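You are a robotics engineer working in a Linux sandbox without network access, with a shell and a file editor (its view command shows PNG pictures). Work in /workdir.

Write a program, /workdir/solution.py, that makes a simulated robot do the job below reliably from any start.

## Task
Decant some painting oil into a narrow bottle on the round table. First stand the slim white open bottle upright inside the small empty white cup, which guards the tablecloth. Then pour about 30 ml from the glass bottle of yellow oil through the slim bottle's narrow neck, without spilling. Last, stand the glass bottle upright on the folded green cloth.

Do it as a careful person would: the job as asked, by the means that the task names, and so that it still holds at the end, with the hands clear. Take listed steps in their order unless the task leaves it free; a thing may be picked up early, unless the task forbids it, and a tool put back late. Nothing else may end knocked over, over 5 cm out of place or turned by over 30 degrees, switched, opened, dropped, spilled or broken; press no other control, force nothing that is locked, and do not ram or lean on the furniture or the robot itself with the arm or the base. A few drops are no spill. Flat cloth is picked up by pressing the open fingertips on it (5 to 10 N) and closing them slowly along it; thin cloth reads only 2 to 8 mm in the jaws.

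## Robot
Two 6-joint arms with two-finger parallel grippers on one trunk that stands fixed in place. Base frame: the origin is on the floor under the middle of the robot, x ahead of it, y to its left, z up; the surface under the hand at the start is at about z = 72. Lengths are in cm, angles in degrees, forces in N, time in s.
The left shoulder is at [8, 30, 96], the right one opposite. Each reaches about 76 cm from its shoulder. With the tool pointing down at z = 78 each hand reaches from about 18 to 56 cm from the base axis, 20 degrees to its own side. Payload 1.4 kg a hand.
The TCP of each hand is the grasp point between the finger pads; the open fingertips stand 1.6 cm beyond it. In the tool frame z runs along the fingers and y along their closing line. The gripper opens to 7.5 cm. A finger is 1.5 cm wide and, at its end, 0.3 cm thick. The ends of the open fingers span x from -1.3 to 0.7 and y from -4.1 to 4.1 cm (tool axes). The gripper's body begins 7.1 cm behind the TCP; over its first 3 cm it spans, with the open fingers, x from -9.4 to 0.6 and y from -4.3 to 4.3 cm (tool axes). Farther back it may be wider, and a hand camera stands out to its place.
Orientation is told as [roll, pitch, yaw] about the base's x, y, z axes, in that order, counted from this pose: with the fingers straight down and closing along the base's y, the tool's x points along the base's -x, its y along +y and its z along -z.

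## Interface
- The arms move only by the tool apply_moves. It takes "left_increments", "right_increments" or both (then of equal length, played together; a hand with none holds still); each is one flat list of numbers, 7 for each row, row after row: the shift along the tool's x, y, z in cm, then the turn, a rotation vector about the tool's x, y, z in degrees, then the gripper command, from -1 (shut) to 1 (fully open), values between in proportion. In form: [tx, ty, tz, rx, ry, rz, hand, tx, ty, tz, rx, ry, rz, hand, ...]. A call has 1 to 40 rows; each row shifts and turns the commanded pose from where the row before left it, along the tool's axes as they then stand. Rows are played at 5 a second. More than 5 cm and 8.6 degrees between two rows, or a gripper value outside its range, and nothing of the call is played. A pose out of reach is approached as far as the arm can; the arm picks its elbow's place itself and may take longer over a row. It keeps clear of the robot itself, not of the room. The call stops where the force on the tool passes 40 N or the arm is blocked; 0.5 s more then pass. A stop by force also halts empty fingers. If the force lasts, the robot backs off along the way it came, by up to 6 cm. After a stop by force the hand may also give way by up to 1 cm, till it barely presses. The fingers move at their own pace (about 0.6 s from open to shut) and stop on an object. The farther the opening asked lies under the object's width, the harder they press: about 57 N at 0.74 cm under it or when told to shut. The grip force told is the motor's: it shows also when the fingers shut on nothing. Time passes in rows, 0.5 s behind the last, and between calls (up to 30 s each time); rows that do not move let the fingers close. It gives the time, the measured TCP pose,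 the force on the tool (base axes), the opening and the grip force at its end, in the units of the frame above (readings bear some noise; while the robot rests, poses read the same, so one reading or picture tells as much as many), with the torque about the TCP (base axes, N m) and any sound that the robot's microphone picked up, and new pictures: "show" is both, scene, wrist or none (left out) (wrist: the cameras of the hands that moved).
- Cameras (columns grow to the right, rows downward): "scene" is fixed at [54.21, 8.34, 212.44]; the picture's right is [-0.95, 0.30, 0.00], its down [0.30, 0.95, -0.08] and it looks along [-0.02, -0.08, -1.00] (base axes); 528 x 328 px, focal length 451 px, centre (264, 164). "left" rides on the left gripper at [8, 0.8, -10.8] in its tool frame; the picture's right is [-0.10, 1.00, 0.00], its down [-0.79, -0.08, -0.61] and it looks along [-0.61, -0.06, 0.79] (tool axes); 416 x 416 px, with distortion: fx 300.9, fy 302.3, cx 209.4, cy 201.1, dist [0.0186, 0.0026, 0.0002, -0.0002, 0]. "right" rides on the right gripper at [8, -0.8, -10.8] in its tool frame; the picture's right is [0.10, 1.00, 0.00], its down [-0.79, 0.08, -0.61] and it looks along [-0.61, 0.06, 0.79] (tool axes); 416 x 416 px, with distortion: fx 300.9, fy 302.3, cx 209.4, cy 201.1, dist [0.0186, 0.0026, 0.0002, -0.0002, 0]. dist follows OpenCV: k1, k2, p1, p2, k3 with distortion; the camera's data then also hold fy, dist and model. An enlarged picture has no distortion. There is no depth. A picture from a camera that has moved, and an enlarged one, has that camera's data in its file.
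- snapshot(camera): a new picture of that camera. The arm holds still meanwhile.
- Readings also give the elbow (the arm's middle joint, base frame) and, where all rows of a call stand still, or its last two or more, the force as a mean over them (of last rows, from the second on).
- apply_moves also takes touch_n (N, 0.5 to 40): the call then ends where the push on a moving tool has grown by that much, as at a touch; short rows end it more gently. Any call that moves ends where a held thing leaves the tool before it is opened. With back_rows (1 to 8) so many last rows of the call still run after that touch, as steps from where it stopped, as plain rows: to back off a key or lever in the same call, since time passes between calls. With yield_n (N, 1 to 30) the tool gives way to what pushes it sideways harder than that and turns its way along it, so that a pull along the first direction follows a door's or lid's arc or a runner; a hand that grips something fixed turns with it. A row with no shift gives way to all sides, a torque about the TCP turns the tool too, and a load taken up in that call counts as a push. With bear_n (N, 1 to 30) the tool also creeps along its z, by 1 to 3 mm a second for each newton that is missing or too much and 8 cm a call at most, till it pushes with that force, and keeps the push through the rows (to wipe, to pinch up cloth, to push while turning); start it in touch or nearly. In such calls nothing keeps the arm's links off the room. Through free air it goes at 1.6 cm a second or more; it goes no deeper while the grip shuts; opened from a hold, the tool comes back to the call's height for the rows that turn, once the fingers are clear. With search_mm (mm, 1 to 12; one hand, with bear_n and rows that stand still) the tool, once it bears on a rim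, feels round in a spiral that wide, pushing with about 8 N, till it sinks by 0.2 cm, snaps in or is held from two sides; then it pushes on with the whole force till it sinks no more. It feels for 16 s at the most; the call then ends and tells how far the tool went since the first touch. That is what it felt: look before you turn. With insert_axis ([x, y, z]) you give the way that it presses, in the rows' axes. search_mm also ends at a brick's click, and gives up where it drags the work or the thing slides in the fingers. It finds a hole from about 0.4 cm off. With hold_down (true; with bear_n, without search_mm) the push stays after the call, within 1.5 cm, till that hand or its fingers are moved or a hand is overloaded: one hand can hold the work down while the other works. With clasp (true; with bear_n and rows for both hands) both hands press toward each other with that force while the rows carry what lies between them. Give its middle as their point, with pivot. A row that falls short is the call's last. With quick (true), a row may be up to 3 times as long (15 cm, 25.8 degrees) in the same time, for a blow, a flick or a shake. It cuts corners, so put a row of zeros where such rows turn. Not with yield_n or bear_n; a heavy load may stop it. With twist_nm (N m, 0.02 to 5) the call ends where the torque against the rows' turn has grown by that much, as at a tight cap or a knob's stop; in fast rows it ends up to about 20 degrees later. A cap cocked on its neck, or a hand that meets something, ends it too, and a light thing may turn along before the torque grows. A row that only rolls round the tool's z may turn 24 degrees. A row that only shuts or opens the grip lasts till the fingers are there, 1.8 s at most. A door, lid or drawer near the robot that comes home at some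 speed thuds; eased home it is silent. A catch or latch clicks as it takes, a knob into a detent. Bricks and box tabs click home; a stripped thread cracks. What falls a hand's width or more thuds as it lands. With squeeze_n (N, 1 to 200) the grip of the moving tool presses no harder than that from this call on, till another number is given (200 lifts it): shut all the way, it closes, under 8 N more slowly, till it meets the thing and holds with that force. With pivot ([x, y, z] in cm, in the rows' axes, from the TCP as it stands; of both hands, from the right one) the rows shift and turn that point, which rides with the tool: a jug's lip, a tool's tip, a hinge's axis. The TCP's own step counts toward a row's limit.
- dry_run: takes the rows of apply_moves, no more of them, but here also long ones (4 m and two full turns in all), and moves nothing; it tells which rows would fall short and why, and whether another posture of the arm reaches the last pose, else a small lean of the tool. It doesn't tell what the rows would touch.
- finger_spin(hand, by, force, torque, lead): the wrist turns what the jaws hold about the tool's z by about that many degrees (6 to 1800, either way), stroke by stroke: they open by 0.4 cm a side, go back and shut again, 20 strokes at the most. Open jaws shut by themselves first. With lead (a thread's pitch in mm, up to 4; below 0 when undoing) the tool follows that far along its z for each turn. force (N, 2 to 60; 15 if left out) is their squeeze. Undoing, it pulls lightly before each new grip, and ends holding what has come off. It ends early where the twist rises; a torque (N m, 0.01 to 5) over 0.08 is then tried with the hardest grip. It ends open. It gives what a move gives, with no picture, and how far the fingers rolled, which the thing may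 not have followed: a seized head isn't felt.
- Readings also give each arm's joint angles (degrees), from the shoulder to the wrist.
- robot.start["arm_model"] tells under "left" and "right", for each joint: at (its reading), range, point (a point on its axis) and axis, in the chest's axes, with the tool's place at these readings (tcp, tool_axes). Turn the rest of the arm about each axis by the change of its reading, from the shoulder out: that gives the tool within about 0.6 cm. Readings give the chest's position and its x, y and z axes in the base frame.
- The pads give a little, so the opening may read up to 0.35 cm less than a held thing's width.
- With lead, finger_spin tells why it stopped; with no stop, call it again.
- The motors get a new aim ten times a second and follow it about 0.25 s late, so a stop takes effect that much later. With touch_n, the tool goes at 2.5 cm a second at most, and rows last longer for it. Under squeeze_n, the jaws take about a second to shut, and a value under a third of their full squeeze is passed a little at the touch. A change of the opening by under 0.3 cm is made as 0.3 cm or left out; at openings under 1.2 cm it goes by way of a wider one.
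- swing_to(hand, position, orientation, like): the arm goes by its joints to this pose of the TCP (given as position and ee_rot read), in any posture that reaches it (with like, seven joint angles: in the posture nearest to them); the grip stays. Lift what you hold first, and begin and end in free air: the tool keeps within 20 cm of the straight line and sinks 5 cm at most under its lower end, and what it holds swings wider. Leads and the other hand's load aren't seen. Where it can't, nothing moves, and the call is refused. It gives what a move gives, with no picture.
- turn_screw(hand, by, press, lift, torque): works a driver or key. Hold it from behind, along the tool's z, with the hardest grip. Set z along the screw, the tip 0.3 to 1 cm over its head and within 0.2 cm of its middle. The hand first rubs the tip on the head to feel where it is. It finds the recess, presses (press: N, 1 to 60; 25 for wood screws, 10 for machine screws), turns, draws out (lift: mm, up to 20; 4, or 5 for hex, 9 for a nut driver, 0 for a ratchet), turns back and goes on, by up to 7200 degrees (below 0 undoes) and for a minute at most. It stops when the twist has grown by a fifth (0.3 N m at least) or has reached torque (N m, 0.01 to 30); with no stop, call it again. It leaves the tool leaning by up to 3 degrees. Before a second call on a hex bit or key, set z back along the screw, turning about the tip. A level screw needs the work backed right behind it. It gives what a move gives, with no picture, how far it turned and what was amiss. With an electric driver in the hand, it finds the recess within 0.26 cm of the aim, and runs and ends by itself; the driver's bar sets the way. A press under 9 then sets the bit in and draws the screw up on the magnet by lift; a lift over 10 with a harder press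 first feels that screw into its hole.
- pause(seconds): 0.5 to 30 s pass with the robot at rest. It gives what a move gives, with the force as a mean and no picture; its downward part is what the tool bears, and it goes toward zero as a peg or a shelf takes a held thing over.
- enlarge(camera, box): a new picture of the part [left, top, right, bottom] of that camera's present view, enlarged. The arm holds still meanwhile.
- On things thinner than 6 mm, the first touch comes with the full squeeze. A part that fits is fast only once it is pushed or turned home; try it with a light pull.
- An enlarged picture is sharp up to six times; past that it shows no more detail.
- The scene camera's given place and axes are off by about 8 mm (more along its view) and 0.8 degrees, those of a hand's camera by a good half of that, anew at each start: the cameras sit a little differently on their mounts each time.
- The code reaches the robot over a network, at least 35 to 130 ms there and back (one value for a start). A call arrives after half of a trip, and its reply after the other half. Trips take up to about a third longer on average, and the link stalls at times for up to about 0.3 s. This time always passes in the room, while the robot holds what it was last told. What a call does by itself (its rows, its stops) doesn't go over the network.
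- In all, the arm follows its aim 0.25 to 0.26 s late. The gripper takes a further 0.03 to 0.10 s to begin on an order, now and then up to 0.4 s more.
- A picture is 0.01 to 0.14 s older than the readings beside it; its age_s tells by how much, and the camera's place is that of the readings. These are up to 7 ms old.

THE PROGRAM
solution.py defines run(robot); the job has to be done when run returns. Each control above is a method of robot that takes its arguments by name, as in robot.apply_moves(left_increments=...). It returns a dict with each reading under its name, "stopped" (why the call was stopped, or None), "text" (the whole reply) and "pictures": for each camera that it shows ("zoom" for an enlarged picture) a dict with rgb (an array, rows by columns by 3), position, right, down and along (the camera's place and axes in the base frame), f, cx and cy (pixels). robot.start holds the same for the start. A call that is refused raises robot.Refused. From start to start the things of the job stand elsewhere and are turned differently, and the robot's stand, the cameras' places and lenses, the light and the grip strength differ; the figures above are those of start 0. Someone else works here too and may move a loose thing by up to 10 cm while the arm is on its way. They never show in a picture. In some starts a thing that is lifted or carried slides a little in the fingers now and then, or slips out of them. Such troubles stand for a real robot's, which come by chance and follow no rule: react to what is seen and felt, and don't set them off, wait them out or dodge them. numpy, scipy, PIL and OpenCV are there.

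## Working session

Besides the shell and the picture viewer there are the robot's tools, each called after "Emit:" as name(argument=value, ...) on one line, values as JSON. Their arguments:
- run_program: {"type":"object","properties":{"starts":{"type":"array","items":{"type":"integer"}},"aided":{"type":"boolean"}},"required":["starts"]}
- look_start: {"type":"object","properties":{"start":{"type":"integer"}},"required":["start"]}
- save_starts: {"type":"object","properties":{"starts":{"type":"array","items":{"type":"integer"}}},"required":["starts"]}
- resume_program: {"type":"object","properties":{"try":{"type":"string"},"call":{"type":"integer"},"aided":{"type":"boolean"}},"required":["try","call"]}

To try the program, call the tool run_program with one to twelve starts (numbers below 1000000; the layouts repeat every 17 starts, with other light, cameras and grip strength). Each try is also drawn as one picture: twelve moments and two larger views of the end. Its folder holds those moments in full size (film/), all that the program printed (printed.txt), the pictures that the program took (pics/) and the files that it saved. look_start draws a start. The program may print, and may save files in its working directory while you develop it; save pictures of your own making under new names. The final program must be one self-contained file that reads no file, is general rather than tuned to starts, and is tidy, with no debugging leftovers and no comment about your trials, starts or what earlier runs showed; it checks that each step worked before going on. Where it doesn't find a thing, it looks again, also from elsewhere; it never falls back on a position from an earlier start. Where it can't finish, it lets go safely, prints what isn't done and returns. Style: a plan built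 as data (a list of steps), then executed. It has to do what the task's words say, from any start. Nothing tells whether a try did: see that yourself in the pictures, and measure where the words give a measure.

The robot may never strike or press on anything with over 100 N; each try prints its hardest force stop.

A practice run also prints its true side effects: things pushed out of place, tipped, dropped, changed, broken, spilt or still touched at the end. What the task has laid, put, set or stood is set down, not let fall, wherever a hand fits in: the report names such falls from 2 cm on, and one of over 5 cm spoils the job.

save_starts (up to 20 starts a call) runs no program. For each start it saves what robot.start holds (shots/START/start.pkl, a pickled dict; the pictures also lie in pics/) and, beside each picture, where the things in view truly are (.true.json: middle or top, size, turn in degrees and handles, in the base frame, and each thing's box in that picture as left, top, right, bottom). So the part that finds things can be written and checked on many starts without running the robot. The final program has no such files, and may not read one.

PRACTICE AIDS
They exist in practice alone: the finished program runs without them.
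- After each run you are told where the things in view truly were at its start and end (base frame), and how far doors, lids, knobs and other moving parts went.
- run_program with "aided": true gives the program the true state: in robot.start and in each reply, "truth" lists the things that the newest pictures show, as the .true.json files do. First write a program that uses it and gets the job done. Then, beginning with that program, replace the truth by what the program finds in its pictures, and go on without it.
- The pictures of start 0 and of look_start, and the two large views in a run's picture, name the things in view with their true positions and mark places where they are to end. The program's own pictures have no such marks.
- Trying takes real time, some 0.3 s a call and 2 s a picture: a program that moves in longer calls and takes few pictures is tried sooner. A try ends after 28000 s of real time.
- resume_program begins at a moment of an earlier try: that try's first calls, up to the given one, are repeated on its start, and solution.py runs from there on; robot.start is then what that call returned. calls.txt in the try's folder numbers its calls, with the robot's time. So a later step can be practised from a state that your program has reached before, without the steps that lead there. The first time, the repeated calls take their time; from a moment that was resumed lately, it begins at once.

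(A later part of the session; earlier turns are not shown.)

```bash
cd /workdir; cut -c1-200 runs/014_start15/trace.txt
```

```text
0 t0 ## find the things
1 t0 found ('oil bottle', array([49.,  1.])) ('cup', array([60.5,  6.5])) ('slim bottle', array([65., 16.])) ('green cloth', array([ 57.5, -16. ]))
1 t0 ## pick up the slim bottle
2 t13 l 8 at [50.4 18.9 91.5] err [-0.24  0.17 -0.34] dq [ 0.1 -0.   0.7 -0.2 -0.   0.1] sl 30 op 7.51
3 t13   see SLIM sc 0.84 q 0.96 (0.96 0.96) d [-0.74 -0.71 -0.04] lean [ 1.7 -2.4 -0. ] true-place [ 1.24 -0.09  0.04]
4 t17 l 11 at [57.2 15.8 89.5] err [-0.04  0.05 -0.03] dq [ 0.   0.1 -0.3  0.5 -0.   0. ] sl 34 op 7.51
5 t17   see SLIM sc 0.82 q 0.96 (0.96 0.82) d [ 0.32 -0.26  0.46] lean [-0.1  0.1 -0. ] true-place [ 0.92  0.17 -0.41]
6 t20 l 5 at [61.2 15.1 86.8] err [ 0.18 -0.19  0.34] dq [-0.1 -0.  -0.6  0.2 -0.  -0.1] sl 29 op 7.51
7 t20   see SLIM sc 0.71 q 0.89 (0.75 0.89) d [ 0.35 -0.01  0.05] lean [ 0.1  0.2 -0. ] true-place [ 0.57  0.18 -0.46]
8 t22 l 5 at [65.  14.8 83.5] err [ 0.07 -0.23  0.5 ] dq [-0.2 -0.4 -0.1  0.   0.2  0.1] sl 23 op 7.51
9 t22   see SLIM sc 0.60 q 0.63 (0.35 0.63) d [0.24 0.03 0.07] lean [-0.2  0.1 -0. ] true-place [ 0.33  0.15 -0.54]
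10 t24 l 1 at [65.3 15.  83.3] err [ 0.12 -0.06  0.3 ] dq [-0.1 -0.2 -0.1 -0.1  0.2 -0. ] sl 22 op 7.51
11 t29 GRIP 2.90 [-0.11  0.07 10.72] bend [ 1.81  1.57 -0.86]
12 t33 l 14 at [65.2 15.2 93.4] err [ 0.    0.13 -0.61] dq [ 0.1  0.8 -0.4  0.4 -0.1  0.2] sl 14 op 2.90
12 t33 ## stand the slim bottle in the cup
13 t38 r 15 at [55.5 -8.4 88.9] err [ 0.21 -0.05  0.16] dq [-0.1  0.  -0.3 -0.1  0.1 -0.2] sl 19 op 7.51
14 t38   see CUP sc 0.93 q 0.95 (0.95 0.07) d [ 0.71 -0.61  0.8 ] lean [ 2.4 -2.7 -0. ] true-place [ 0.19  0.21 -0.8 ]
15 t42 l 10 at [61.1  6.  94.4] err [-0.17  0.21 -0.6 ] dq [ 0.2 -0.   1.  -0.3 -0.1 -0.2] sl 15 op 2.90
16 t42   see CUP sc 0.94 q 0.98 (0.98 0.98) d [-0.04  0.07  0.05] lean [-0.3 -0.2  0. ] true-place [ 0.22  0.14 -0.86]
16 t42   see SLIM sc 0.41 q 0.64 (0.64 0.64) d [-0.02 -0.72  0.25] lean [-0.3  0.2  0. ] true-place [ 0.4   0.8  -1.05]
17 t45 l 2 at [61.4  6.3 94.7] err [-0.05 -0.11 -0.3 ] dq [-0.1  0.   0.6 -0.6  0.1 -0.3] sl 16 op 2.90
18 t45   see CUP sc 0.93 q 0.97 (0.97 0.97) d [0.01 0.   0.08] lean [-0.4 -0.  -0. ] true-place [ 0.21  0.14 -0.94]
18 t45   see SLIM sc 0.44 q 0.58 (0.58 0.58) d [-0.05 -0.8  -0.01] lean [-0.2  0.3 -0. ] true-place [ 0.28  0.86 -0.8 ]
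19 t48 l 1 at [61.3  6.9 94.9] err [-0.05  0.11 -0.16] dq [ 0.1  0.1  0.   0.2 -0.1  0.1] sl 17 op 2.90
20 t48   see CUP sc 0.93 q 0.99 (0.99 0.99) d [0.09 0.08 0.09] lean [-0.7  0.3 -0. ] true-place [ 0.12  0.06 -1.02]
20 t48   see SLIM sc 0.41 q 0.62 (0.62 0.66) d [-0.16 -1.2   0.36] lean [-0.  -0.1 -0. ] true-place [ 0.52  1.26 -1.1 ]
21 t52 l 9 at [61.5  6.7 85.1] err [ 0.13 -0.14  0.17] dq [-0.1  0.1 -0.3 -0.1  0.1  0. ] sl 24 op 2.90
22 t54 l 3 at [61.4  6.8 84.6] err [ 0.02 -0.    0.08] dq [ 0.1 -0.1  0.1 -0.  -0.3  0.1] sl 24 op 2.90
23 t55 l 3 at [61.4  6.8 84. ] err [ 0.08 -0.02 -0.13] dq [ 0.   0.4 -0.5  0.3  0.  -0.2] sl 24 op 2.90
24 t57 l 2 at [61.5  6.8 83.9] err [ 0.11 -0.03  0.13] dq [ 0.  -0.1  0.  -0.3 -0.1  0.2] sl 25 op 2.90
25 t58 l 3 at [61.5  6.8 83.8] err [ 0.14 -0.05  0.47] dq [-0.  -0.3 -0.4  0.4  0.2 -0.1] sl 25 op 2.90
26 t60 l 2 at [61.8  6.7 83.8] err [ 0.45 -0.11  0.87] dq [ 0.2 -0.5 -0.4 -0.4 -0.3  0.1] sl 25 op 2.90
27 t62 l 3 at [61.8  6.8 83.8] err [-0.02  0.03  0.03] dq [ 0.  -0.1 -0.   0.2 -0.1  0.1] sl 25 op 2.90
29 t67 l 9 at [54.7  7.9 91. ] err [ 0.1  -0.15  0.33] dq [-0.1 -0.3  0.  -0.4 -0.1  0.2] sl 34 op 7.45
30 t67   see CUP sc 0.74 q 0.82 (0.82 0.82) d [-0.01 -0.17 -0.05] lean [-0.4  0.3 -0. ] true-place [ 0.13  0.23 -0.97]
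30 t67   see NECK sc 0.69 q 0.76 (0.76 0.13) d [ 0.64 -0.04  0.1 ] lean [-0.2 -0.2  0. ] 
31 t73 l 21 at [31.  33.  99.1] err [-0.03  0.04  0.13] dq [ 0.1 -0.4  0.  -0.   0.  -0.1] sl 12 op 7.45
31 t73 ## pick up the oil bottle
32 t79 r 21 at [37.4 -6.2 91.6] err [-0.04 -0.   -0.26] dq [ 0.   0.4  0.   0.   0.1 -0. ] sl 42 op 7.51
33 t79   see OIL sc 0.57 q 0.68 (0.68 0.43) d [-0.4  -0.24  1.12] lean [2.9 0.  0. ] true-place [ 0.9  -0.36 -1.12]
34 t88 r 26 at [49.9 -6.5 87.4] err [-0.1   0.07  0.22] dq [ 0.2 -0.2 -0.5  0.9 -0.4 -0.1] sl 21 op 7.51
35 t88   see OIL sc 0.69 q 0.69 (0.69 0.69) d [ 0.72 -0.17 -0.74] lean [ 5.1 -0.9 -0. ] true-place [ 0.18 -0.19 -0.39]
36 t91 r 5 at [50.  -3.  83.3] err [0.01 0.05 0.16] dq [ 0.1 -0.5  0.3 -0.2 -0.5  0.2] sl 22 op 7.51
37 t91   see OIL sc 0.82 q 0.64 (0.64 0.64) d [-0.23  0.15  0.05] lean [ 0.4 -0.1  0. ] true-place [ 0.4  -0.34 -0.43]
38 t94 r 5 at [49.1  0.6 79.8] err [-0.02 -0.1  -0.04] dq [-0.1 -0.1  0.5 -0.5  0.1  0.2] sl 16 op 7.51
39 t94   see OIL sc 0.64 q 0.98 (0.49 0.98) d [ 0.04 -0.16  0.23] lean [-0.  0. -0.] true-place [ 0.36 -0.18 -0.67]
40 t95 r 1 at [49.   0.5 79.9] err [-0.09 -0.06 -0.21] dq [-0.1  0.2  0.3 -0.3  0.2  0.1] sl 16 op 7.51
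41 t98 GRIP 5.74 [ 0.03 -0.08  7.22] bend [ 1.98 -0.47  1.5 ]
42 t100 r 9 at [49.1  0.7 87. ] err [-0.06  0.15 -0.03] dq [ 0.1  0.1  0.2 -0.5  0.4  0. ] sl 16 op 5.74
43 t100   see COLLAR sc 0.98 q 0.99 (0.99 0.99) d [-0.12 -0.1   0.04] lean [-0.1 -0.  -0. ] 
43 t100 ## pour 30 ml into the slim bottle
44 t106 l 17 at [55.9 20.5 86.6] err [-0.03  0.03 -0.04] dq [-0.   0.  -0.   0.1  0.3 -0.2] sl 28 op 7.45
45 t106   see CUP sc 0.81 q 0.89 (0.89 0.52) d [-0.04  0.12 -0.71] lean [4.8 2.  0. ] true-place [ 0.17  0.11 -0.26]
45 t106   see NECK sc 0.52 q 0.83 (0.83 0.14) d [0.78 0.81 0.02] lean [-0.6  0.2  0. ] 
46 t106 STANCE 160 10 52 watch [-9.79 25.46 -0.14]
48 t119 r 46 at [68.3  3.6 90.6] err [ 0.12  0.03 -0.2 ] dq [ 0.1  0.4 -0.3 -0.2 -0.5 -0. ] sl 13 op 5.74
49 t119   see COLLAR sc 0.97 q 0.97 (0.97 0.97) d [ 0.04 -0.05  0.  ] lean [-0.  0. -0.] 
49 t119   see NECK sc 0.42 q 0.93 (0.93 0.07) d [-0.2   1.05  1.3 ] lean [ 1.6 -0.7  0. ] 
49 t119 AIM gap [-0.94  0.76  4.15] tilt 52.3 mouth [61.69  6.84 89.8 ] true [-0.86  0.7   4.54] tilt 53
50 t119   see COLLAR sc 0.55 q 0.66 (0.66 0.59) d [-0.06 -0.08  0.12] lean [0.3 0.1 0.3] 
50 t119 GAUGE tilt 52.3 level -2.91 head -3.36 V0skew 163.6 off [ 0.26 -0.12 -2.05] full/skew None None 
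51 t124 r 4 at [68.4  4.4 91.2] err [ 0.16 -0.13  0.14] dq [-0.1  0.1 -0.4  0.3 -0.1  0. ] sl 15 op 5.74
52 t124   see COLLAR sc 0.99 q 0.96 (0.96 0.96) d [ 0.03 -0.03  0.03] lean [-0.  0. -0.] 
52 t124   see NECK sc 0.23 q 1.00 (1.00 1.00) d [-0.19  0.24  0.04] lean [ 1.2 -0.5  0. ] 
52 t124 AIM gap [-0.75  0.21  4.23] tilt 57.1 mouth [61.5   7.08 89.85] true [-0.61  0.19  4.57] tilt 58
53 t124   see COLLAR sc 0.61 q 0.65 (0.65 0.65) d [ 0.07 -0.02 -0.08] lean [0.1 0.1 0.1] 
53 t124 GAUGE tilt 57.1 level -2.52 head -2.76 V0skew 164.9 off [ 0.34 -0.14 -2.13] full/skew 163.60 0.00 poured -1.3
54 t127 r 4 at [68.2  4.6 90.5] err [-0.08 -0.12 -0.37] dq [-0.1  0.1  0.3  0.1  0.2  0.1] sl 17 op 5.74
55 t127   see COLLAR sc 0.88 q 0.96 (0.96 0.96) d [0.04 0.02 0.01] lean [-0.  0. -0.] 
55 t127   see NECK sc 0.56 q 0.92 (0.92 0.92) d [-0.03 -0.05 -0.02] lean [ 1.7 -0.7  0. ] 
55 t127 AIM gap [-0.3   0.08  3.02] tilt 61.5 mouth [61.47  7.04 89.82] true [-0.15 -0.01  3.3 ] tilt 62
56 t127   see COLLAR sc 0.67 q 0.64 (0.64 0.64) d [ 0.07  0.13 -0.14] lean [-0.2 -0.3 -0.3] 
56 t127 GAUGE tilt 61.5 level -2.12 head -2.13 V0skew 166.7 off [ 0.4  -0.01 -2.27] full/skew 162.17 0.75 poured -1.9
57 t130 r 4 at [68.4  4.8 91.1] err [-0.03  0.26  0.45] dq [ 0.3 -0.3 -0.1 -0.3 -0.3  0.1] sl 18 op 5.74
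58 t130   see COLLAR sc 0.92 q 0.92 (0.92 0.92) d [ 0.01 -0.08  0.07] lean [-0.  0. -0.] 
58 t130   see NECK sc 0.30 q 0.97 (0.97 0.97) d [-0.17  0.1   0.04] lean [ 1.2 -1.1  0. ] 
58 t130 AIM gap [-0.36 -0.18  2.79] tilt 67.4 mouth [61.3   7.13 89.86] true [-0.29 -0.21  3.07] tilt 68
59 t130   see COLLAR sc 0.58 q 0.59 (0.59 0.62) d [ 0.08  0.05 -0.06] lean [-0.1 -0.1 -0.2] 
59 t130 GAUGE tilt 67.4 level -1.54 head -1.25 V0skew 170.0 off [ 0.49  0.04 -2.34] full/skew 158.65 2.00 poured -2.2
60 t133 r 4 at [68.2  4.6 90.2] err [-0.07  0.02 -0.27] dq [ 0.   0.1 -0.   0.4 -0.   0.1] sl 19 op 5.71
61 t133   see COLLAR sc 0.93 q 0.90 (0.90 0.90) d [ 0.02 -0.06  0.12] lean [-0.  0. -0.] 
61 t133   see NECK sc 0.55 q 0.84 (0.84 0.84) d [-0.02 -0.06 -0.04] lean [ 1.6 -0.7  0. ] 
61 t133 AIM gap [-0.27 -0.03  1.57] tilt 71.5 mouth [61.28  7.07 89.82] true [-0.13 -0.12  1.77] tilt 72
62 t133   see COLLAR sc 0.72 q 0.60 (0.60 0.58) d [ 0.04  0.03 -0.07] lean [-0.1 -0.1 -0.1] 
62 t133 GAUGE tilt 71.5 level -1.15 head -0.65 V0skew 169.9 off [ 0.53  0.07 -2.4 ] full/skew 156.30 2.75 poured 1.7
63 t135 r 2 at [68.5  4.4 90.5] err [ 0.15 -0.22  0.26] dq [-0.2 -0.2 -0.   0.  -0.  -0.3] sl 20 op 5.74
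64 t135   see COLLAR sc 0.94 q 0.86 (0.86 0.86) d [-0.05  0.08 -0.07] lean [-0.   0.  -0.1] 
64 t135   see NECK sc 0.51 q 0.87 (0.87 0.87) d [-0.04 -0.08 -0.01] lean [ 1.3 -0.8  0. ] 
64 t135 AIM gap [-0.51  0.05  1.42] tilt 75.3 mouth [61.24  6.99 89.81] true [-0.3  -0.1   1.47] tilt 76
65 t135   see COLLAR sc 0.65 q 0.57 (0.57 0.57) d [ 0.03  0.01 -0.04] lean [-0.  -0.2  0.1] 
65 t135 GAUGE tilt 75.3 level -0.75 head -0.11 V0skew 171.0 off [ 0.55  0.07 -2.45] full/skew 158.37 2.25 poured 0.5
66 t135   see COLLAR sc 0.84 q 0.85 (0.85 0.85) d [-0.07  0.11 -0.11] lean [-0.   0.  -0.1] 
66 t135   see NECK sc 0.49 q 0.87 (0.87 0.87) d [-0.03  0.03 -0.04] lean [ 1.3 -0.8  0. ] 
66 t135 AIM gap [-0.44 -0.02  1.35] tilt 75.4 mouth [61.22  7.02 89.77] true [-0.3  -0.11  1.47] tilt 76
67 t138 r 2 at [68.1  4.5 90.3] err [-0.27  0.1  -0.27] dq [ 0.2 -0.2  0.8 -0.5 -0.   0. ] sl 21 op 5.74
68 t138   see COLLAR sc 0.90 q 0.85 (0.85 0.51) d [ 0.13 -0.18  0.08] lean [-0.  0. -0.] 
68 t138   see NECK sc 0.57 q 0.86 (0.86 0.86) d [ 0.02 -0.1  -0.  ] lean [ 1.1 -0.8  0. ] 
68 t138 AIM gap [-0.14  0.05  1.03] tilt 76.9 mouth [61.24  6.92 89.77] true [ 0.03 -0.06  1.11] tilt 78
69 t138   see COLLAR sc 0.72 q 0.60 (0.60 0.60) d [0.02 0.03 0.1 ] lean [-0.  -0.1  0. ] 
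69 t138 GAUGE tilt 76.9 level -0.63 head 0.07 V0skew 169.3 off [ 0.58  0.1  -2.35] full/skew 157.89 2.25 poured 2.0
70 t140 r 2 at [68.3  4.6 90.6] err [ 0.02  0.1  -0.1 ] dq [ 0.1  0.2 -0.3  0.1 -0.1  0.1] sl 21 op 5.74
71 t140   see COLLAR sc 0.93 q 0.87 (0.87 0.87) d [-0.09  0.06 -0.06] lean [-0.   0.  -0.1] 
71 t140   see NECK sc 0.49 q 0.91 (0.91 0.91) d [-0.08  0.18  0.04] lean [ 1.3 -0.8  0. ] 
71 t140 AIM gap [-0.31  0.    1.  ] tilt 78.9 mouth [61.16  7.1  89.81] true [-0.15 -0.15  1.06] tilt 80
72 t140   see COLLAR sc 0.64 q 0.57 (0.57 0.62) d [-0.08 -0.03 -0.04] lean [0. 0. 0.] 
72 t140 GAUGE tilt 78.9 level -0.43 head 0.36 V0skew 169.2 off [ 0.49  0.07 -2.39] full/skew 157.89 2.25 poured 2.2
73 t142 r 1 at [68.2  4.6 91.1] err [-0.04  0.    0.09] dq [ 0.  -0.2  0.3 -0.3 -0.  -0.1] sl 21 op 5.74
74 t142   see COLLAR sc 0.89 q 0.82 (0.82 0.82) d [-0.08  0.11  0.08] lean [-0.   0.  -0.1] 
74 t142   see NECK sc 0.46 q 0.81 (0.81 0.86) d [-0.03 -0.09 -0.02] lean [ 2.1 -0.5  0. ] 
74 t142 AIM gap [-0.15 -0.16  1.37] tilt 80.6 mouth [61.13  7.02 89.78] true [ 0.01 -0.3   1.53] tilt 81
75 t142   see COLLAR sc 0.68 q 0.60 (0.60 0.55) d [ 0.18  0.02 -0.01] lean [ 0.  -0.   0.1] 
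75 t142 GAUGE tilt 80.6 level -0.28 head 0.58 V0skew 168.7 off [ 0.67  0.09 -2.4 ] full/skew 157.89 2.25 poured 2.9
76 t144 r 1 at [68.4  4.6 91.2] err [0.04 0.13 0.3 ] dq [ 0.  -0.  -0.5  0.2  0.2 -0. ] sl 21 op 5.71
77 t144   see COLLAR sc 0.89 q 0.86 (0.86 0.86) d [ 0.06 -0.14 -0.04] lean [-0.   0.  -0.1] 
77 t144   see NECK sc 0.39 q 0.87 (0.87 0.87) d [ 0.1  -0.14  0.01] lean [ 2.1 -0.6  0. ] 
77 t144 AIM gap [-0.26 -0.09  1.43] tilt 80.6 mouth [61.22  6.88 89.79] true [-0.08 -0.3   1.53] tilt 81
78 t144   see COLLAR sc 0.56 q 0.58 (0.58 0.58) d [-0.02 -0.05 -0.01] lean [-0.  -0.1  0.1] 
78 t144 GAUGE tilt 80.6 level -0.32 head 0.54 V0skew 166.3 off [ 0.65  0.04 -2.41] full/skew 157.89 2.25 poured 5.4
79 t146 r 1 at [68.4  4.4 90.9] err [ 0.01 -0.09 -0.05] dq [-0.1  0.   0.1 -0.2  0.1 -0. ] sl 21 op 5.71
80 t146   see COLLAR sc 0.95 q 0.80 (0.80 0.80) d [0.02 0.04 0.02] lean [-0.  0. -0.] 
80 t146   see NECK sc 0.37 q 0.91 (0.91 0.91) d [-0.01  0.02 -0.04] lean [ 1.1 -0.9  0. ] 
80 t146 AIM gap [-0.36  0.1   1.18] tilt 80.7 mouth [61.21  6.9  89.74] true [-0.18 -0.04  1.33] tilt 81
81 t146   see COLLAR sc 0.57 q 0.61 (0.46 0.61) d [0.02 0.01 0.06] lean [-0.  -0.1 -0. ] 
81 t146 GAUGE tilt 80.7 level -0.32 head 0.54 V0skew 165.3 off [ 0.67  0.06 -2.34] full/skew 157.89 2.25 poured 6.4
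82 t148 r 1 at [68.4  4.4 90.8] err [ 0.   -0.08 -0.1 ] dq [-0.1 -0.   0.   0.3  0.1 -0.1] sl 21 op 5.71
83 t148   see COLLAR sc 0.92 q 0.84 (0.84 0.84) d [ 0.06 -0.04 -0.01] lean [-0.  0. -0.] 
83 t148   see NECK sc 0.42 q 0.92 (0.92 0.92) d [ 0.06 -0.03  0.01] lean [ 1.  -0.9  0. ] 
83 t148 AIM gap [-0.27  0.06  1.11] tilt 80.6 mouth [61.27  6.87 89.75] true [-0.18 -0.05  1.23] tilt 81
84 t148   see COLLAR sc 0.64 q 0.64 (0.64 0.64) d [-0.01 -0.02 -0.02] lean [-0.  -0.1  0. ] 
84 t148 GAUGE tilt 80.6 level -0.39 head 0.47 V0skew 161.7 off [ 0.66  0.04 -2.37] full/skew 157.89 2.25 poured 10.1
85 t150 r 1 at [68.4  4.5 91.1] err [-0.01  0.03  0.06] dq [ 0.1 -0.1  0.1 -0.2 -0.3 -0. ] sl 21 op 5.71
86 t150   see COLLAR sc 0.92 q 0.67 (0.67 0.67) d [ 0.13  0.02 -0.01] lean [-0.  0. -0.] 
86 t150   see NECK sc 0.33 q 0.98 (0.98 0.94) d [-0.12  0.18 -0.01] lean [ 1. -1.  0.] 
86 t150 AIM gap [-0.56  0.01  1.23] tilt 81.4 mouth [61.15  7.04 89.75] true [-0.37 -0.14  1.31] tilt 82
87 t150   see COLLAR sc 0.58 q 0.59 (0.59 0.60) d [-0.15 -0.06  0.05] lean [-0. -0.  0.] 
87 t150 GAUGE tilt 81.4 level -0.37 head 0.52 V0skew 158.3 off [ 0.51 -0.03 -2.32] full/skew 157.89 2.25 poured 13.6
88 t152 r 1 at [68.2  4.8 91.2] err [0.05 0.17 0.11] dq [ 0.1  0.3 -0.5 -0.  -0.   0. ] sl 21 op 5.71
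89 t152   see COLLAR sc 0.94 q 0.87 (0.87 0.87) d [-0.08 -0.02 -0.02] lean [-0.   0.  -0.1] 
89 t152   see NECK sc 0.41 q 0.83 (0.83 0.83) d [-0.05  0.    0.02] lean [ 2.1 -0.5  0. ] 
89 t152 AIM gap [-0.34 -0.18  1.27] tilt 81.8 mouth [61.1   7.04 89.77] true [-0.08 -0.31  1.41] tilt 82
90 t152   see COLLAR sc 0.64 q 0.60 (0.60 0.51) d [ 0.11 -0.01 -0.09] lean [-0.  -0.1  0.1] 
90 t152 GAUGE tilt 81.8 level -0.32 head 0.58 V0skew 158.9 off [ 0.62 -0.04 -2.41] full/skew 157.89 2.25 poured 13.0
91 t154 r 1 at [68.   4.6 90.8] err [-0.15  0.03 -0.3 ] dq [ 0.   0.   0.3  0.   0.1 -0. ] sl 22 op 5.71
92 t154   see COLLAR sc 0.93 q 0.86 (0.86 0.86) d [-0.06 -0.01 -0.  ] lean [-0.  0. -0.] 
92 t154   see NECK sc 0.56 q 0.84 (0.84 0.84) d [ 0.04 -0.05  0.01] lean [ 1.5 -0.6  0. ] 
92 t154 AIM gap [-0.1   0.    0.93] tilt 81.2 mouth [61.14  7.   89.77] true [ 0.16 -0.11  1.01] tilt 82
93 t154   see COLLAR sc 0.63 q 0.58 (0.58 0.59) d [-0.03 -0.    0.02] lean [-0.  -0.1  0. ] 
93 t154 GAUGE tilt 81.2 level -0.40 head 0.48 V0skew 157.1 off [ 0.59 -0.04 -2.39] full/skew 157.89 2.25 poured 14.8
94 t156 r 1 at [68.1  4.5 91. ] err [-0.05 -0.04 -0.11] dq [-0.1 -0.   0.2 -0.1  0.2  0.1] sl 22 op 5.71
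95 t156   see COLLAR sc 0.88 q 0.83 (0.83 0.78) d [-0.12  0.1   0.05] lean [-0.  0. -0.] 
95 t156   see NECK sc 0.51 q 0.89 (0.89 0.89) d [-0.01 -0.01  0.03] lean [ 1.2 -0.8  0. ] 
95 t156 AIM gap [-0.12 -0.01  1.14] tilt 81.5 mouth [61.13  6.98 89.8 ] true [ 0.07 -0.16  1.31] tilt 82
96 t156   see COLLAR sc 0.57 q 0.57 (0.57 0.57) d [-0.01  0.01  0.02] lean [0. 0. 0.] 
96 t156 GAUGE tilt 81.5 level -0.42 head 0.47 V0skew 154.3 off [ 0.57 -0.03 -2.37] full/skew 157.89 2.25 poured 17.7
97 t158 r 1 at [68.3  4.5 91.4] err [0.04 0.1  0.26] dq [ 0.1 -0.  -0.3  0.1  0.  -0. ] sl 21 op 5.71
98 t158   see COLLAR sc 0.84 q 0.86 (0.77 0.86) d [ 0.03 -0.14 -0.06] lean [-0.  0. -0.] 
98 t158   see NECK sc 0.34 q 0.88 (0.88 0.88) d [ 0.04 -0.08 -0.02] lean [ 2.  -0.5  0. ] 
98 t158 AIM gap [-0.32 -0.04  1.4 ] tilt 82.3 mouth [61.17  6.9  89.78] true [-0.12 -0.23  1.48] tilt 83
99 t158   see COLLAR sc 0.66 q 0.56 (0.56 0.54) d [ 0.11  0.03 -0.  ] lean [ 0.  -0.1  0.2] 
99 t158 GAUGE tilt 82.3 level -0.31 head 0.62 V0skew 156.4 off [ 0.68 -0.   -2.38] full/skew 157.89 2.25 poured 15.6
100 t160 r 1 at [68.   4.6 91. ] err [-0.24  0.14 -0.18] dq [ 0.1 -0.2  0.5 -0.1  0.2 -0. ] sl 21 op 5.71
101 t160   see COLLAR sc 0.94 q 0.85 (0.85 0.85) d [ 0.08 -0.1  -0.01] lean [-0.  0. -0.] 
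101 t160   see NECK sc 0.47 q 0.87 (0.87 0.87) d [0.03 0.01 0.04] lean [ 1.2 -0.6  0. ] 
101 t160 AIM gap [-0.12  0.07  1.  ] tilt 81.6 mouth [61.19  6.92 89.81] true [ 0.04 -0.04  1.11] tilt 82
102 t160   see COLLAR sc 0.57 q 0.59 (0.59 0.59) d [-0.03  0.   -0.04] lean [-0.  -0.1  0. ] 
102 t160 GAUGE tilt 81.6 level -0.44 head 0.46 V0skew 152.4 off [ 0.65  0.   -2.42] full/skew 157.89 2.25 poured 19.7
103 t162 r 1 at [68.2  4.5 91.2] err [ 0.01 -0.07 -0.07] dq [-0.  -0.   0.1 -0.1 -0.1 -0. ] sl 21 op 5.71
104 t162   see COLLAR sc 0.92 q 0.73 (0.73 0.69) d [0.03 0.1  0.07] lean [-0.  0. -0.] 
104 t162   see NECK sc 0.38 q 0.95 (0.95 0.95) d [-0.07  0.1  -0.03] lean [ 1.3 -0.8  0. ] 
104 t162 AIM gap [-0.42  0.    1.23] tilt 82.2 mouth [61.12  7.02 89.79] true [-0.16 -0.16  1.28] tilt 83
105 t162   see COLLAR sc 0.57 q 0.62 (0.62 0.65) d [-0.07  0.    0.  ] lean [-0.1 -0.1 -0. ] 
105 t162 GAUGE tilt 82.2 level -0.36 head 0.56 V0skew 153.5 off [ 0.59  0.   -2.42] full/skew 157.89 2.25 poured 18.6
106 t164 r 1 at [68.1  4.6 91.3] err [ 0.01 -0.02  0.2 ] dq [-0.  -0.2  0.   0.1  0.1 -0. ] sl 22 op 5.71
107 t164   see COLLAR sc 0.88 q 0.89 (0.89 0.89) d [-0.11  0.03 -0.05] lean [-0.  0. -0.] 
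107 t164   see NECK sc 0.40 q 0.83 (0.83 0.83) d [ 0.04 -0.1  -0.02] lean [ 2.2 -0.4  0. ] 
107 t164 AIM gap [-0.13 -0.04  1.36] tilt 82.2 mouth [61.17  6.92 89.76] true [ 0.07 -0.16  1.48] tilt 83
108 t164   see COLLAR sc 0.59 q 0.60 (0.60 0.54) d [0.08 0.04 0.05] lean [-0.  -0.1  0. ] 
108 t164 GAUGE tilt 82.2 level -0.39 head 0.53 V0skew 151.6 off [ 0.66  0.04 -2.37] full/skew 157.89 2.25 poured 20.5
109 t166 r 1 at [68.3  4.6 91.4] err [0.06 0.08 0.26] dq [-0.   0.  -0.5  0.3  0.4 -0. ] sl 21 op 5.71
110 t166   see COLLAR sc 0.96 q 0.86 (0.86 0.86) d [-0.07 -0.03 -0.01] lean [-0.   0.  -0.1] 
110 t166   see NECK sc 0.33 q 0.96 (0.96 0.96) d [-0.   -0.    0.01] lean [ 2.  -0.5  0. ] 
110 t166 AIM gap [-0.34 -0.06  1.43] tilt 82.4 mouth [61.16  6.92 89.77] true [-0.12 -0.19  1.58] tilt 83
111 t166   see COLLAR sc 0.67 q 0.58 (0.58 0.58) d [ 0.01 -0.02 -0.02] lean [-0.  -0.1  0.2] 
111 t166 GAUGE tilt 82.4 level -0.38 head 0.55 V0skew 151.0 off [ 0.67  0.03 -2.38] full/skew 157.89 2.25 poured 21.1
112 t168 r 1 at [68.4  4.4 91.4] err [ 0.2  -0.04  0.24] dq [-0.1  0.1 -0.6  0.3 -0.1  0. ] sl 21 op 5.71
113 t168   see COLLAR sc 0.90 q 0.84 (0.84 0.86) d [-0.15  0.09 -0.  ] lean [-0.   0.  -0.1] 
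113 t168   see NECK sc 0.34 q 0.96 (0.96 0.96) d [-0.08  0.1  -0.03] lean [ 2.  -0.5  0. ] 
113 t168 AIM gap [-0.44 -0.04  1.44] tilt 82.6 mouth [61.08  7.01 89.75] true [-0.34 -0.23  1.58] tilt 83
114 t168   see COLLAR sc 0.61 q 0.60 (0.60 0.56) d [0.08 0.03 0.02] lean [ 0.  -0.   0.1] 
114 t168 GAUGE tilt 82.6 level -0.36 head 0.58 V0skew 151.3 off [ 0.75  0.05 -2.37] full/skew 157.89 2.25 poured 20.8
115 t170 r 1 at [68.2  4.4 90.6] err [-0.13 -0.04 -0.55] dq [ 0.   0.2  0.4  0.1  0.  -0. ] sl 21 op 5.71
116 t170   see COLLAR sc 0.92 q 0.85 (0.85 0.85) d [ 0.06 -0.16  0.01] lean [-0.  0. -0.] 
116 t170   see NECK sc 0.53 q 0.88 (0.22 0.88) d [ 0.09 -0.14 -0.01] lean [ 1.3 -0.5  0. ] 
116 t170 AIM gap [-0.18  0.1   0.73] tilt 81.9 mouth [61.17  6.88 89.74] true [-0.06 -0.11  0.78] tilt 83
117 t170   see COLLAR sc 0.55 q 0.56 (0.56 0.56) d [-0.03 -0.02  0.02] lean [ 0.  -0.1  0.2] 
117 t170 GAUGE tilt 81.9 level -0.47 head 0.44 V0skew 148.4 off [ 0.72  0.04 -2.35] full/skew 157.89 2.25 poured 23.7
118 t172 r 1 at [68.2  4.4 91.2] err [-0.11 -0.06  0.06] dq [-0.  -0.4  0.6 -0.3  0.  -0. ] sl 21 op 5.71
119 t172   see COLLAR sc 0.94 q 0.88 (0.88 0.88) d [0.05 0.05 0.01] lean [-0.   0.  -0.1] 
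119 t172   see NECK sc 0.36 q 0.94 (0.94 0.98) d [-0.01  0.04  0.  ] lean [ 2.1 -0.5  0. ] 
119 t172 AIM gap [-0.24  0.14  1.25] tilt 82.8 mouth [61.16  6.92 89.74] true [-0.16 -0.13  1.48] tilt 83
120 t172   see COLLAR sc 0.63 q 0.60 (0.52 0.60) d [0.06 0.   0.03] lean [-0.  -0.1  0.2] 
120 t172 GAUGE tilt 82.8 level -0.41 head 0.53 V0skew 147.1 off [ 0.78  0.04 -2.32] full/skew 157.89 2.25 poured 25.0
121 t174 r 1 at [68.4  4.5 91.2] err [ 0.05 -0.08  0.01] dq [-0.1 -0.  -0.1  0.3  0.   0.1] sl 21 op 5.71
122 t174   see COLLAR sc 0.92 q 0.79 (0.79 0.79) d [ 0.01 -0.01 -0.05] lean [-0.   0.  -0.1] 
122 t174   see NECK sc 0.34 q 0.94 (0.94 0.94) d [ 0.05 -0.05  0.01] lean [ 1.9 -0.5  0. ] 
122 t174 AIM gap [-0.31  0.02  1.22] tilt 82.7 mouth [61.21  6.87 89.75] true [-0.25 -0.18  1.38] tilt 83
123 t174   see COLLAR sc 0.53 q 0.57 (0.51 0.57) d [-0.03 -0.   -0.07] lean [-0.  -0.1  0.1] 
123 t174 GAUGE tilt 82.7 level -0.42 head 0.52 V0skew 146.9 off [ 0.75  0.03 -2.39] full/skew 157.89 2.25 poured 25.3
124 t176 r 1 at [68.4  4.5 91.4] err [-0.01  0.05  0.15] dq [ 0.1 -0.1  0.1 -0.4 -0.1 -0. ] sl 21 op 5.71
125 t176   see COLLAR sc 0.86 q 0.86 (0.86 0.86) d [ 0.06  0.05 -0.01] lean [-0.  0. -0.] 
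125 t176   see NECK sc 0.34 q 1.00 (1.00 1.00) d [-0.07  0.12  0.01] lean [ 1.8 -0.6  0. ] 
125 t176 AIM gap [-0.38  0.05  1.3 ] tilt 83.2 mouth [61.14  7.   89.76] true [-0.26 -0.18  1.35] tilt 84
126 t176   see COLLAR sc 0.57 q 0.58 (0.58 0.59) d [ 0.04 -0.01  0.01] lean [-0.  -0.1  0.1] 
126 t176 GAUGE tilt 83.2 level -0.42 head 0.54 V0skew 143.9 off [ 0.79  0.03 -2.38] full/skew 157.89 2.25 poured 28.3
127 t179 r 4 at [68.4  4.6 90. ] err [ 0.08  0.02 -0.27] dq [-0.   0.5 -0.7  0.7  0.1 -0.2] sl 20 op 5.71
129 t181   see COLLAR sc 0.53 q 0.57 (0.57 0.40) d [-0.13 -0.06  0.01] lean [ 0.  -0.1  0.1] 
129 t181 GAUGE tilt 74.8 level -1.28 head -0.66 V0skew 144.1 off [ 0.66 -0.03 -2.38] full/skew 157.89 2.25 poured 27.7
130 t184 r 10 at [67.5  4.9 92.4] err [ 0.03 -0.03  0.42] dq [-0.  -0.4  0.1 -0.1 -0.1  0. ] sl 12 op 5.71
130 t184 ## stand the oil bottle on the cloth
131 t190 r 22 at [ 57.5 -15.6  87.2] err [-0.03  0.16 -0.03] dq [ 0.2 -0.2  0.6 -0.8 -0.1  0.3] sl 14 op 5.71
132 t190 found ('green cloth', array([ 57.5, -17. ]))
133 t190   see COLLAR sc 0.95 q 0.98 (0.98 0.98) d [-0.04  0.09 -0.01] lean [-0.1  0.  -0. ] 
134 t194 r 4 at [ 57.2 -15.7  82.3] err [-0.29  0.09 -0.14] dq [ 0.1 -0.2  0.8 -0.2  0.   0.1] sl 14 op 5.71
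135 t195 r 2 at [ 57.4 -15.9  82.1] err [-0.12 -0.13  0.01] dq [-0.2 -0.2  0.4  0.1  0.1 -0.2] sl 14 op 5.71
136 t196 r 2 at [ 57.7 -16.   82.1] err [ 0.18 -0.17  0.42] dq [-0.2 -0.4  0.  -0.1  0.2  0.1] sl 14 op 5.71
137 t198 r 2 at [ 57.7 -15.9  82. ] err [ 0.18 -0.14  0.78] dq [-0.2 -0.8  0.2 -0.1  0.5  0.1] sl 14 op 5.71
138 t200 r 3 at [ 57.7 -16.   81.9] err [-0.02 -0.06 -0.11] dq [-0.1  0.2 -0.3  0.4 -0.1 -0.1] sl 14 op 5.71
140 t204 r 9 at [ 56.3 -23.4  87.8] err [-0.04  0.04 -0.68] dq [ 0.1  0.8 -0.1 -0.1 -0.3  0.3] sl 21 op 7.51
141 t204   see OIL sc 0.89 q 0.71 (0.71 0.69) d [ 0.07  0.06 -0.25] lean [ 0.9 -0.8 -0. ] true-place [ 0.32  0.58 -0.54]
141 t204 ## take the hands clear
142 t210 l 16 at [31.1 33.1 99.2] err [0.11 0.06 0.19] dq [ 0.2  0.2 -0.7  0.5 -0.2  0.3] sl 7 op 7.45
143 t215 r 22 at [ 30.9 -32.9  99.4] err [-0.09  0.11  0.41] dq [ 0.1 -0.1 -0.8  1.   0.3 -0.1] sl 9 op 7.51
```

View /workdir/runs/014_start15/film.png

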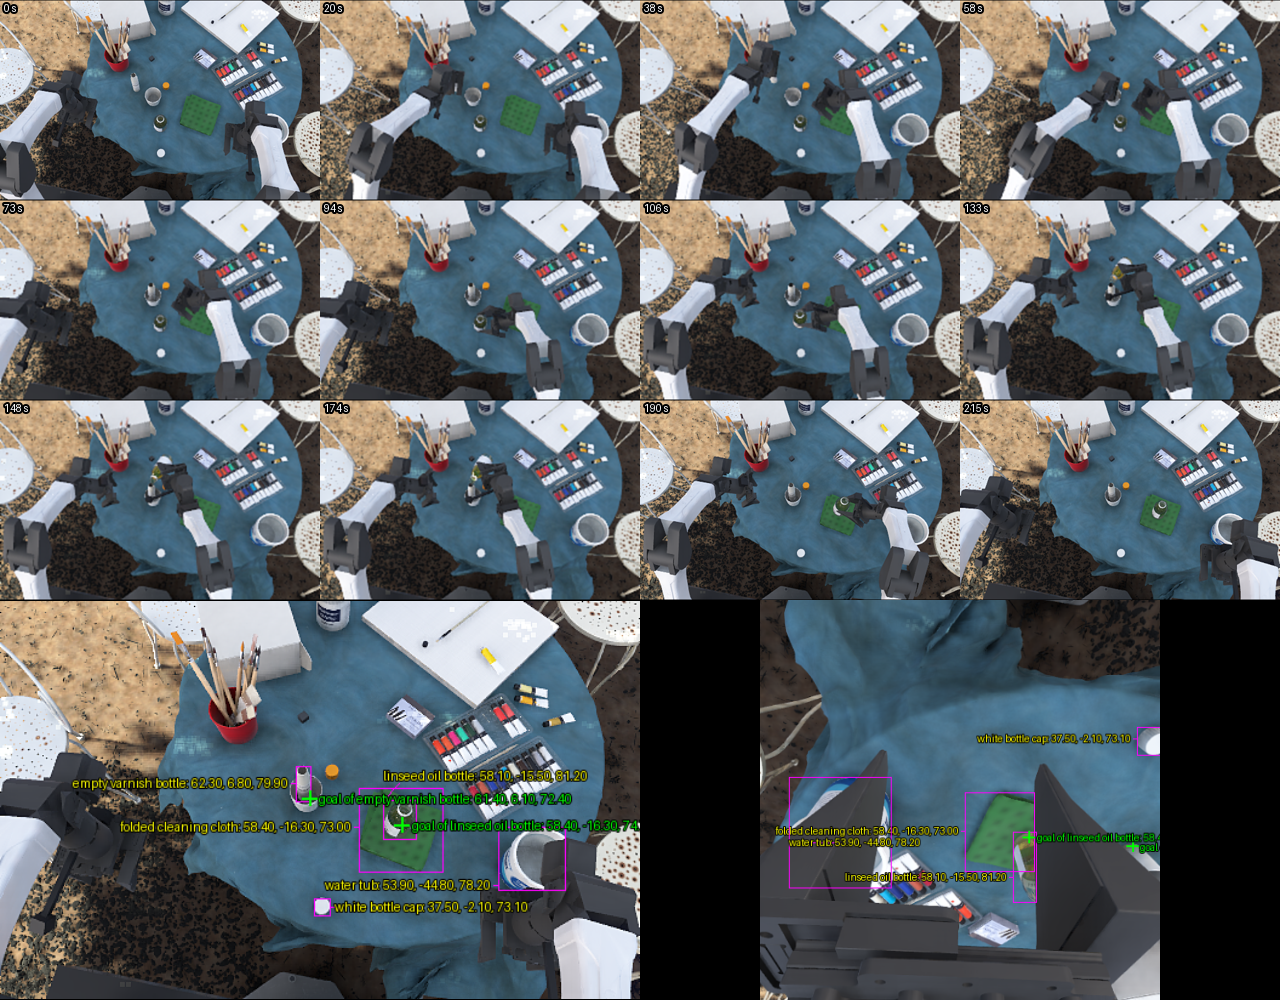

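```bash
cd /workdir/dev; cp prog.py prog_v1.py; python show.py 014 4 1 14 20 30 45 49 65 104 105 116 129 133 141
```

```text
(no output)
```

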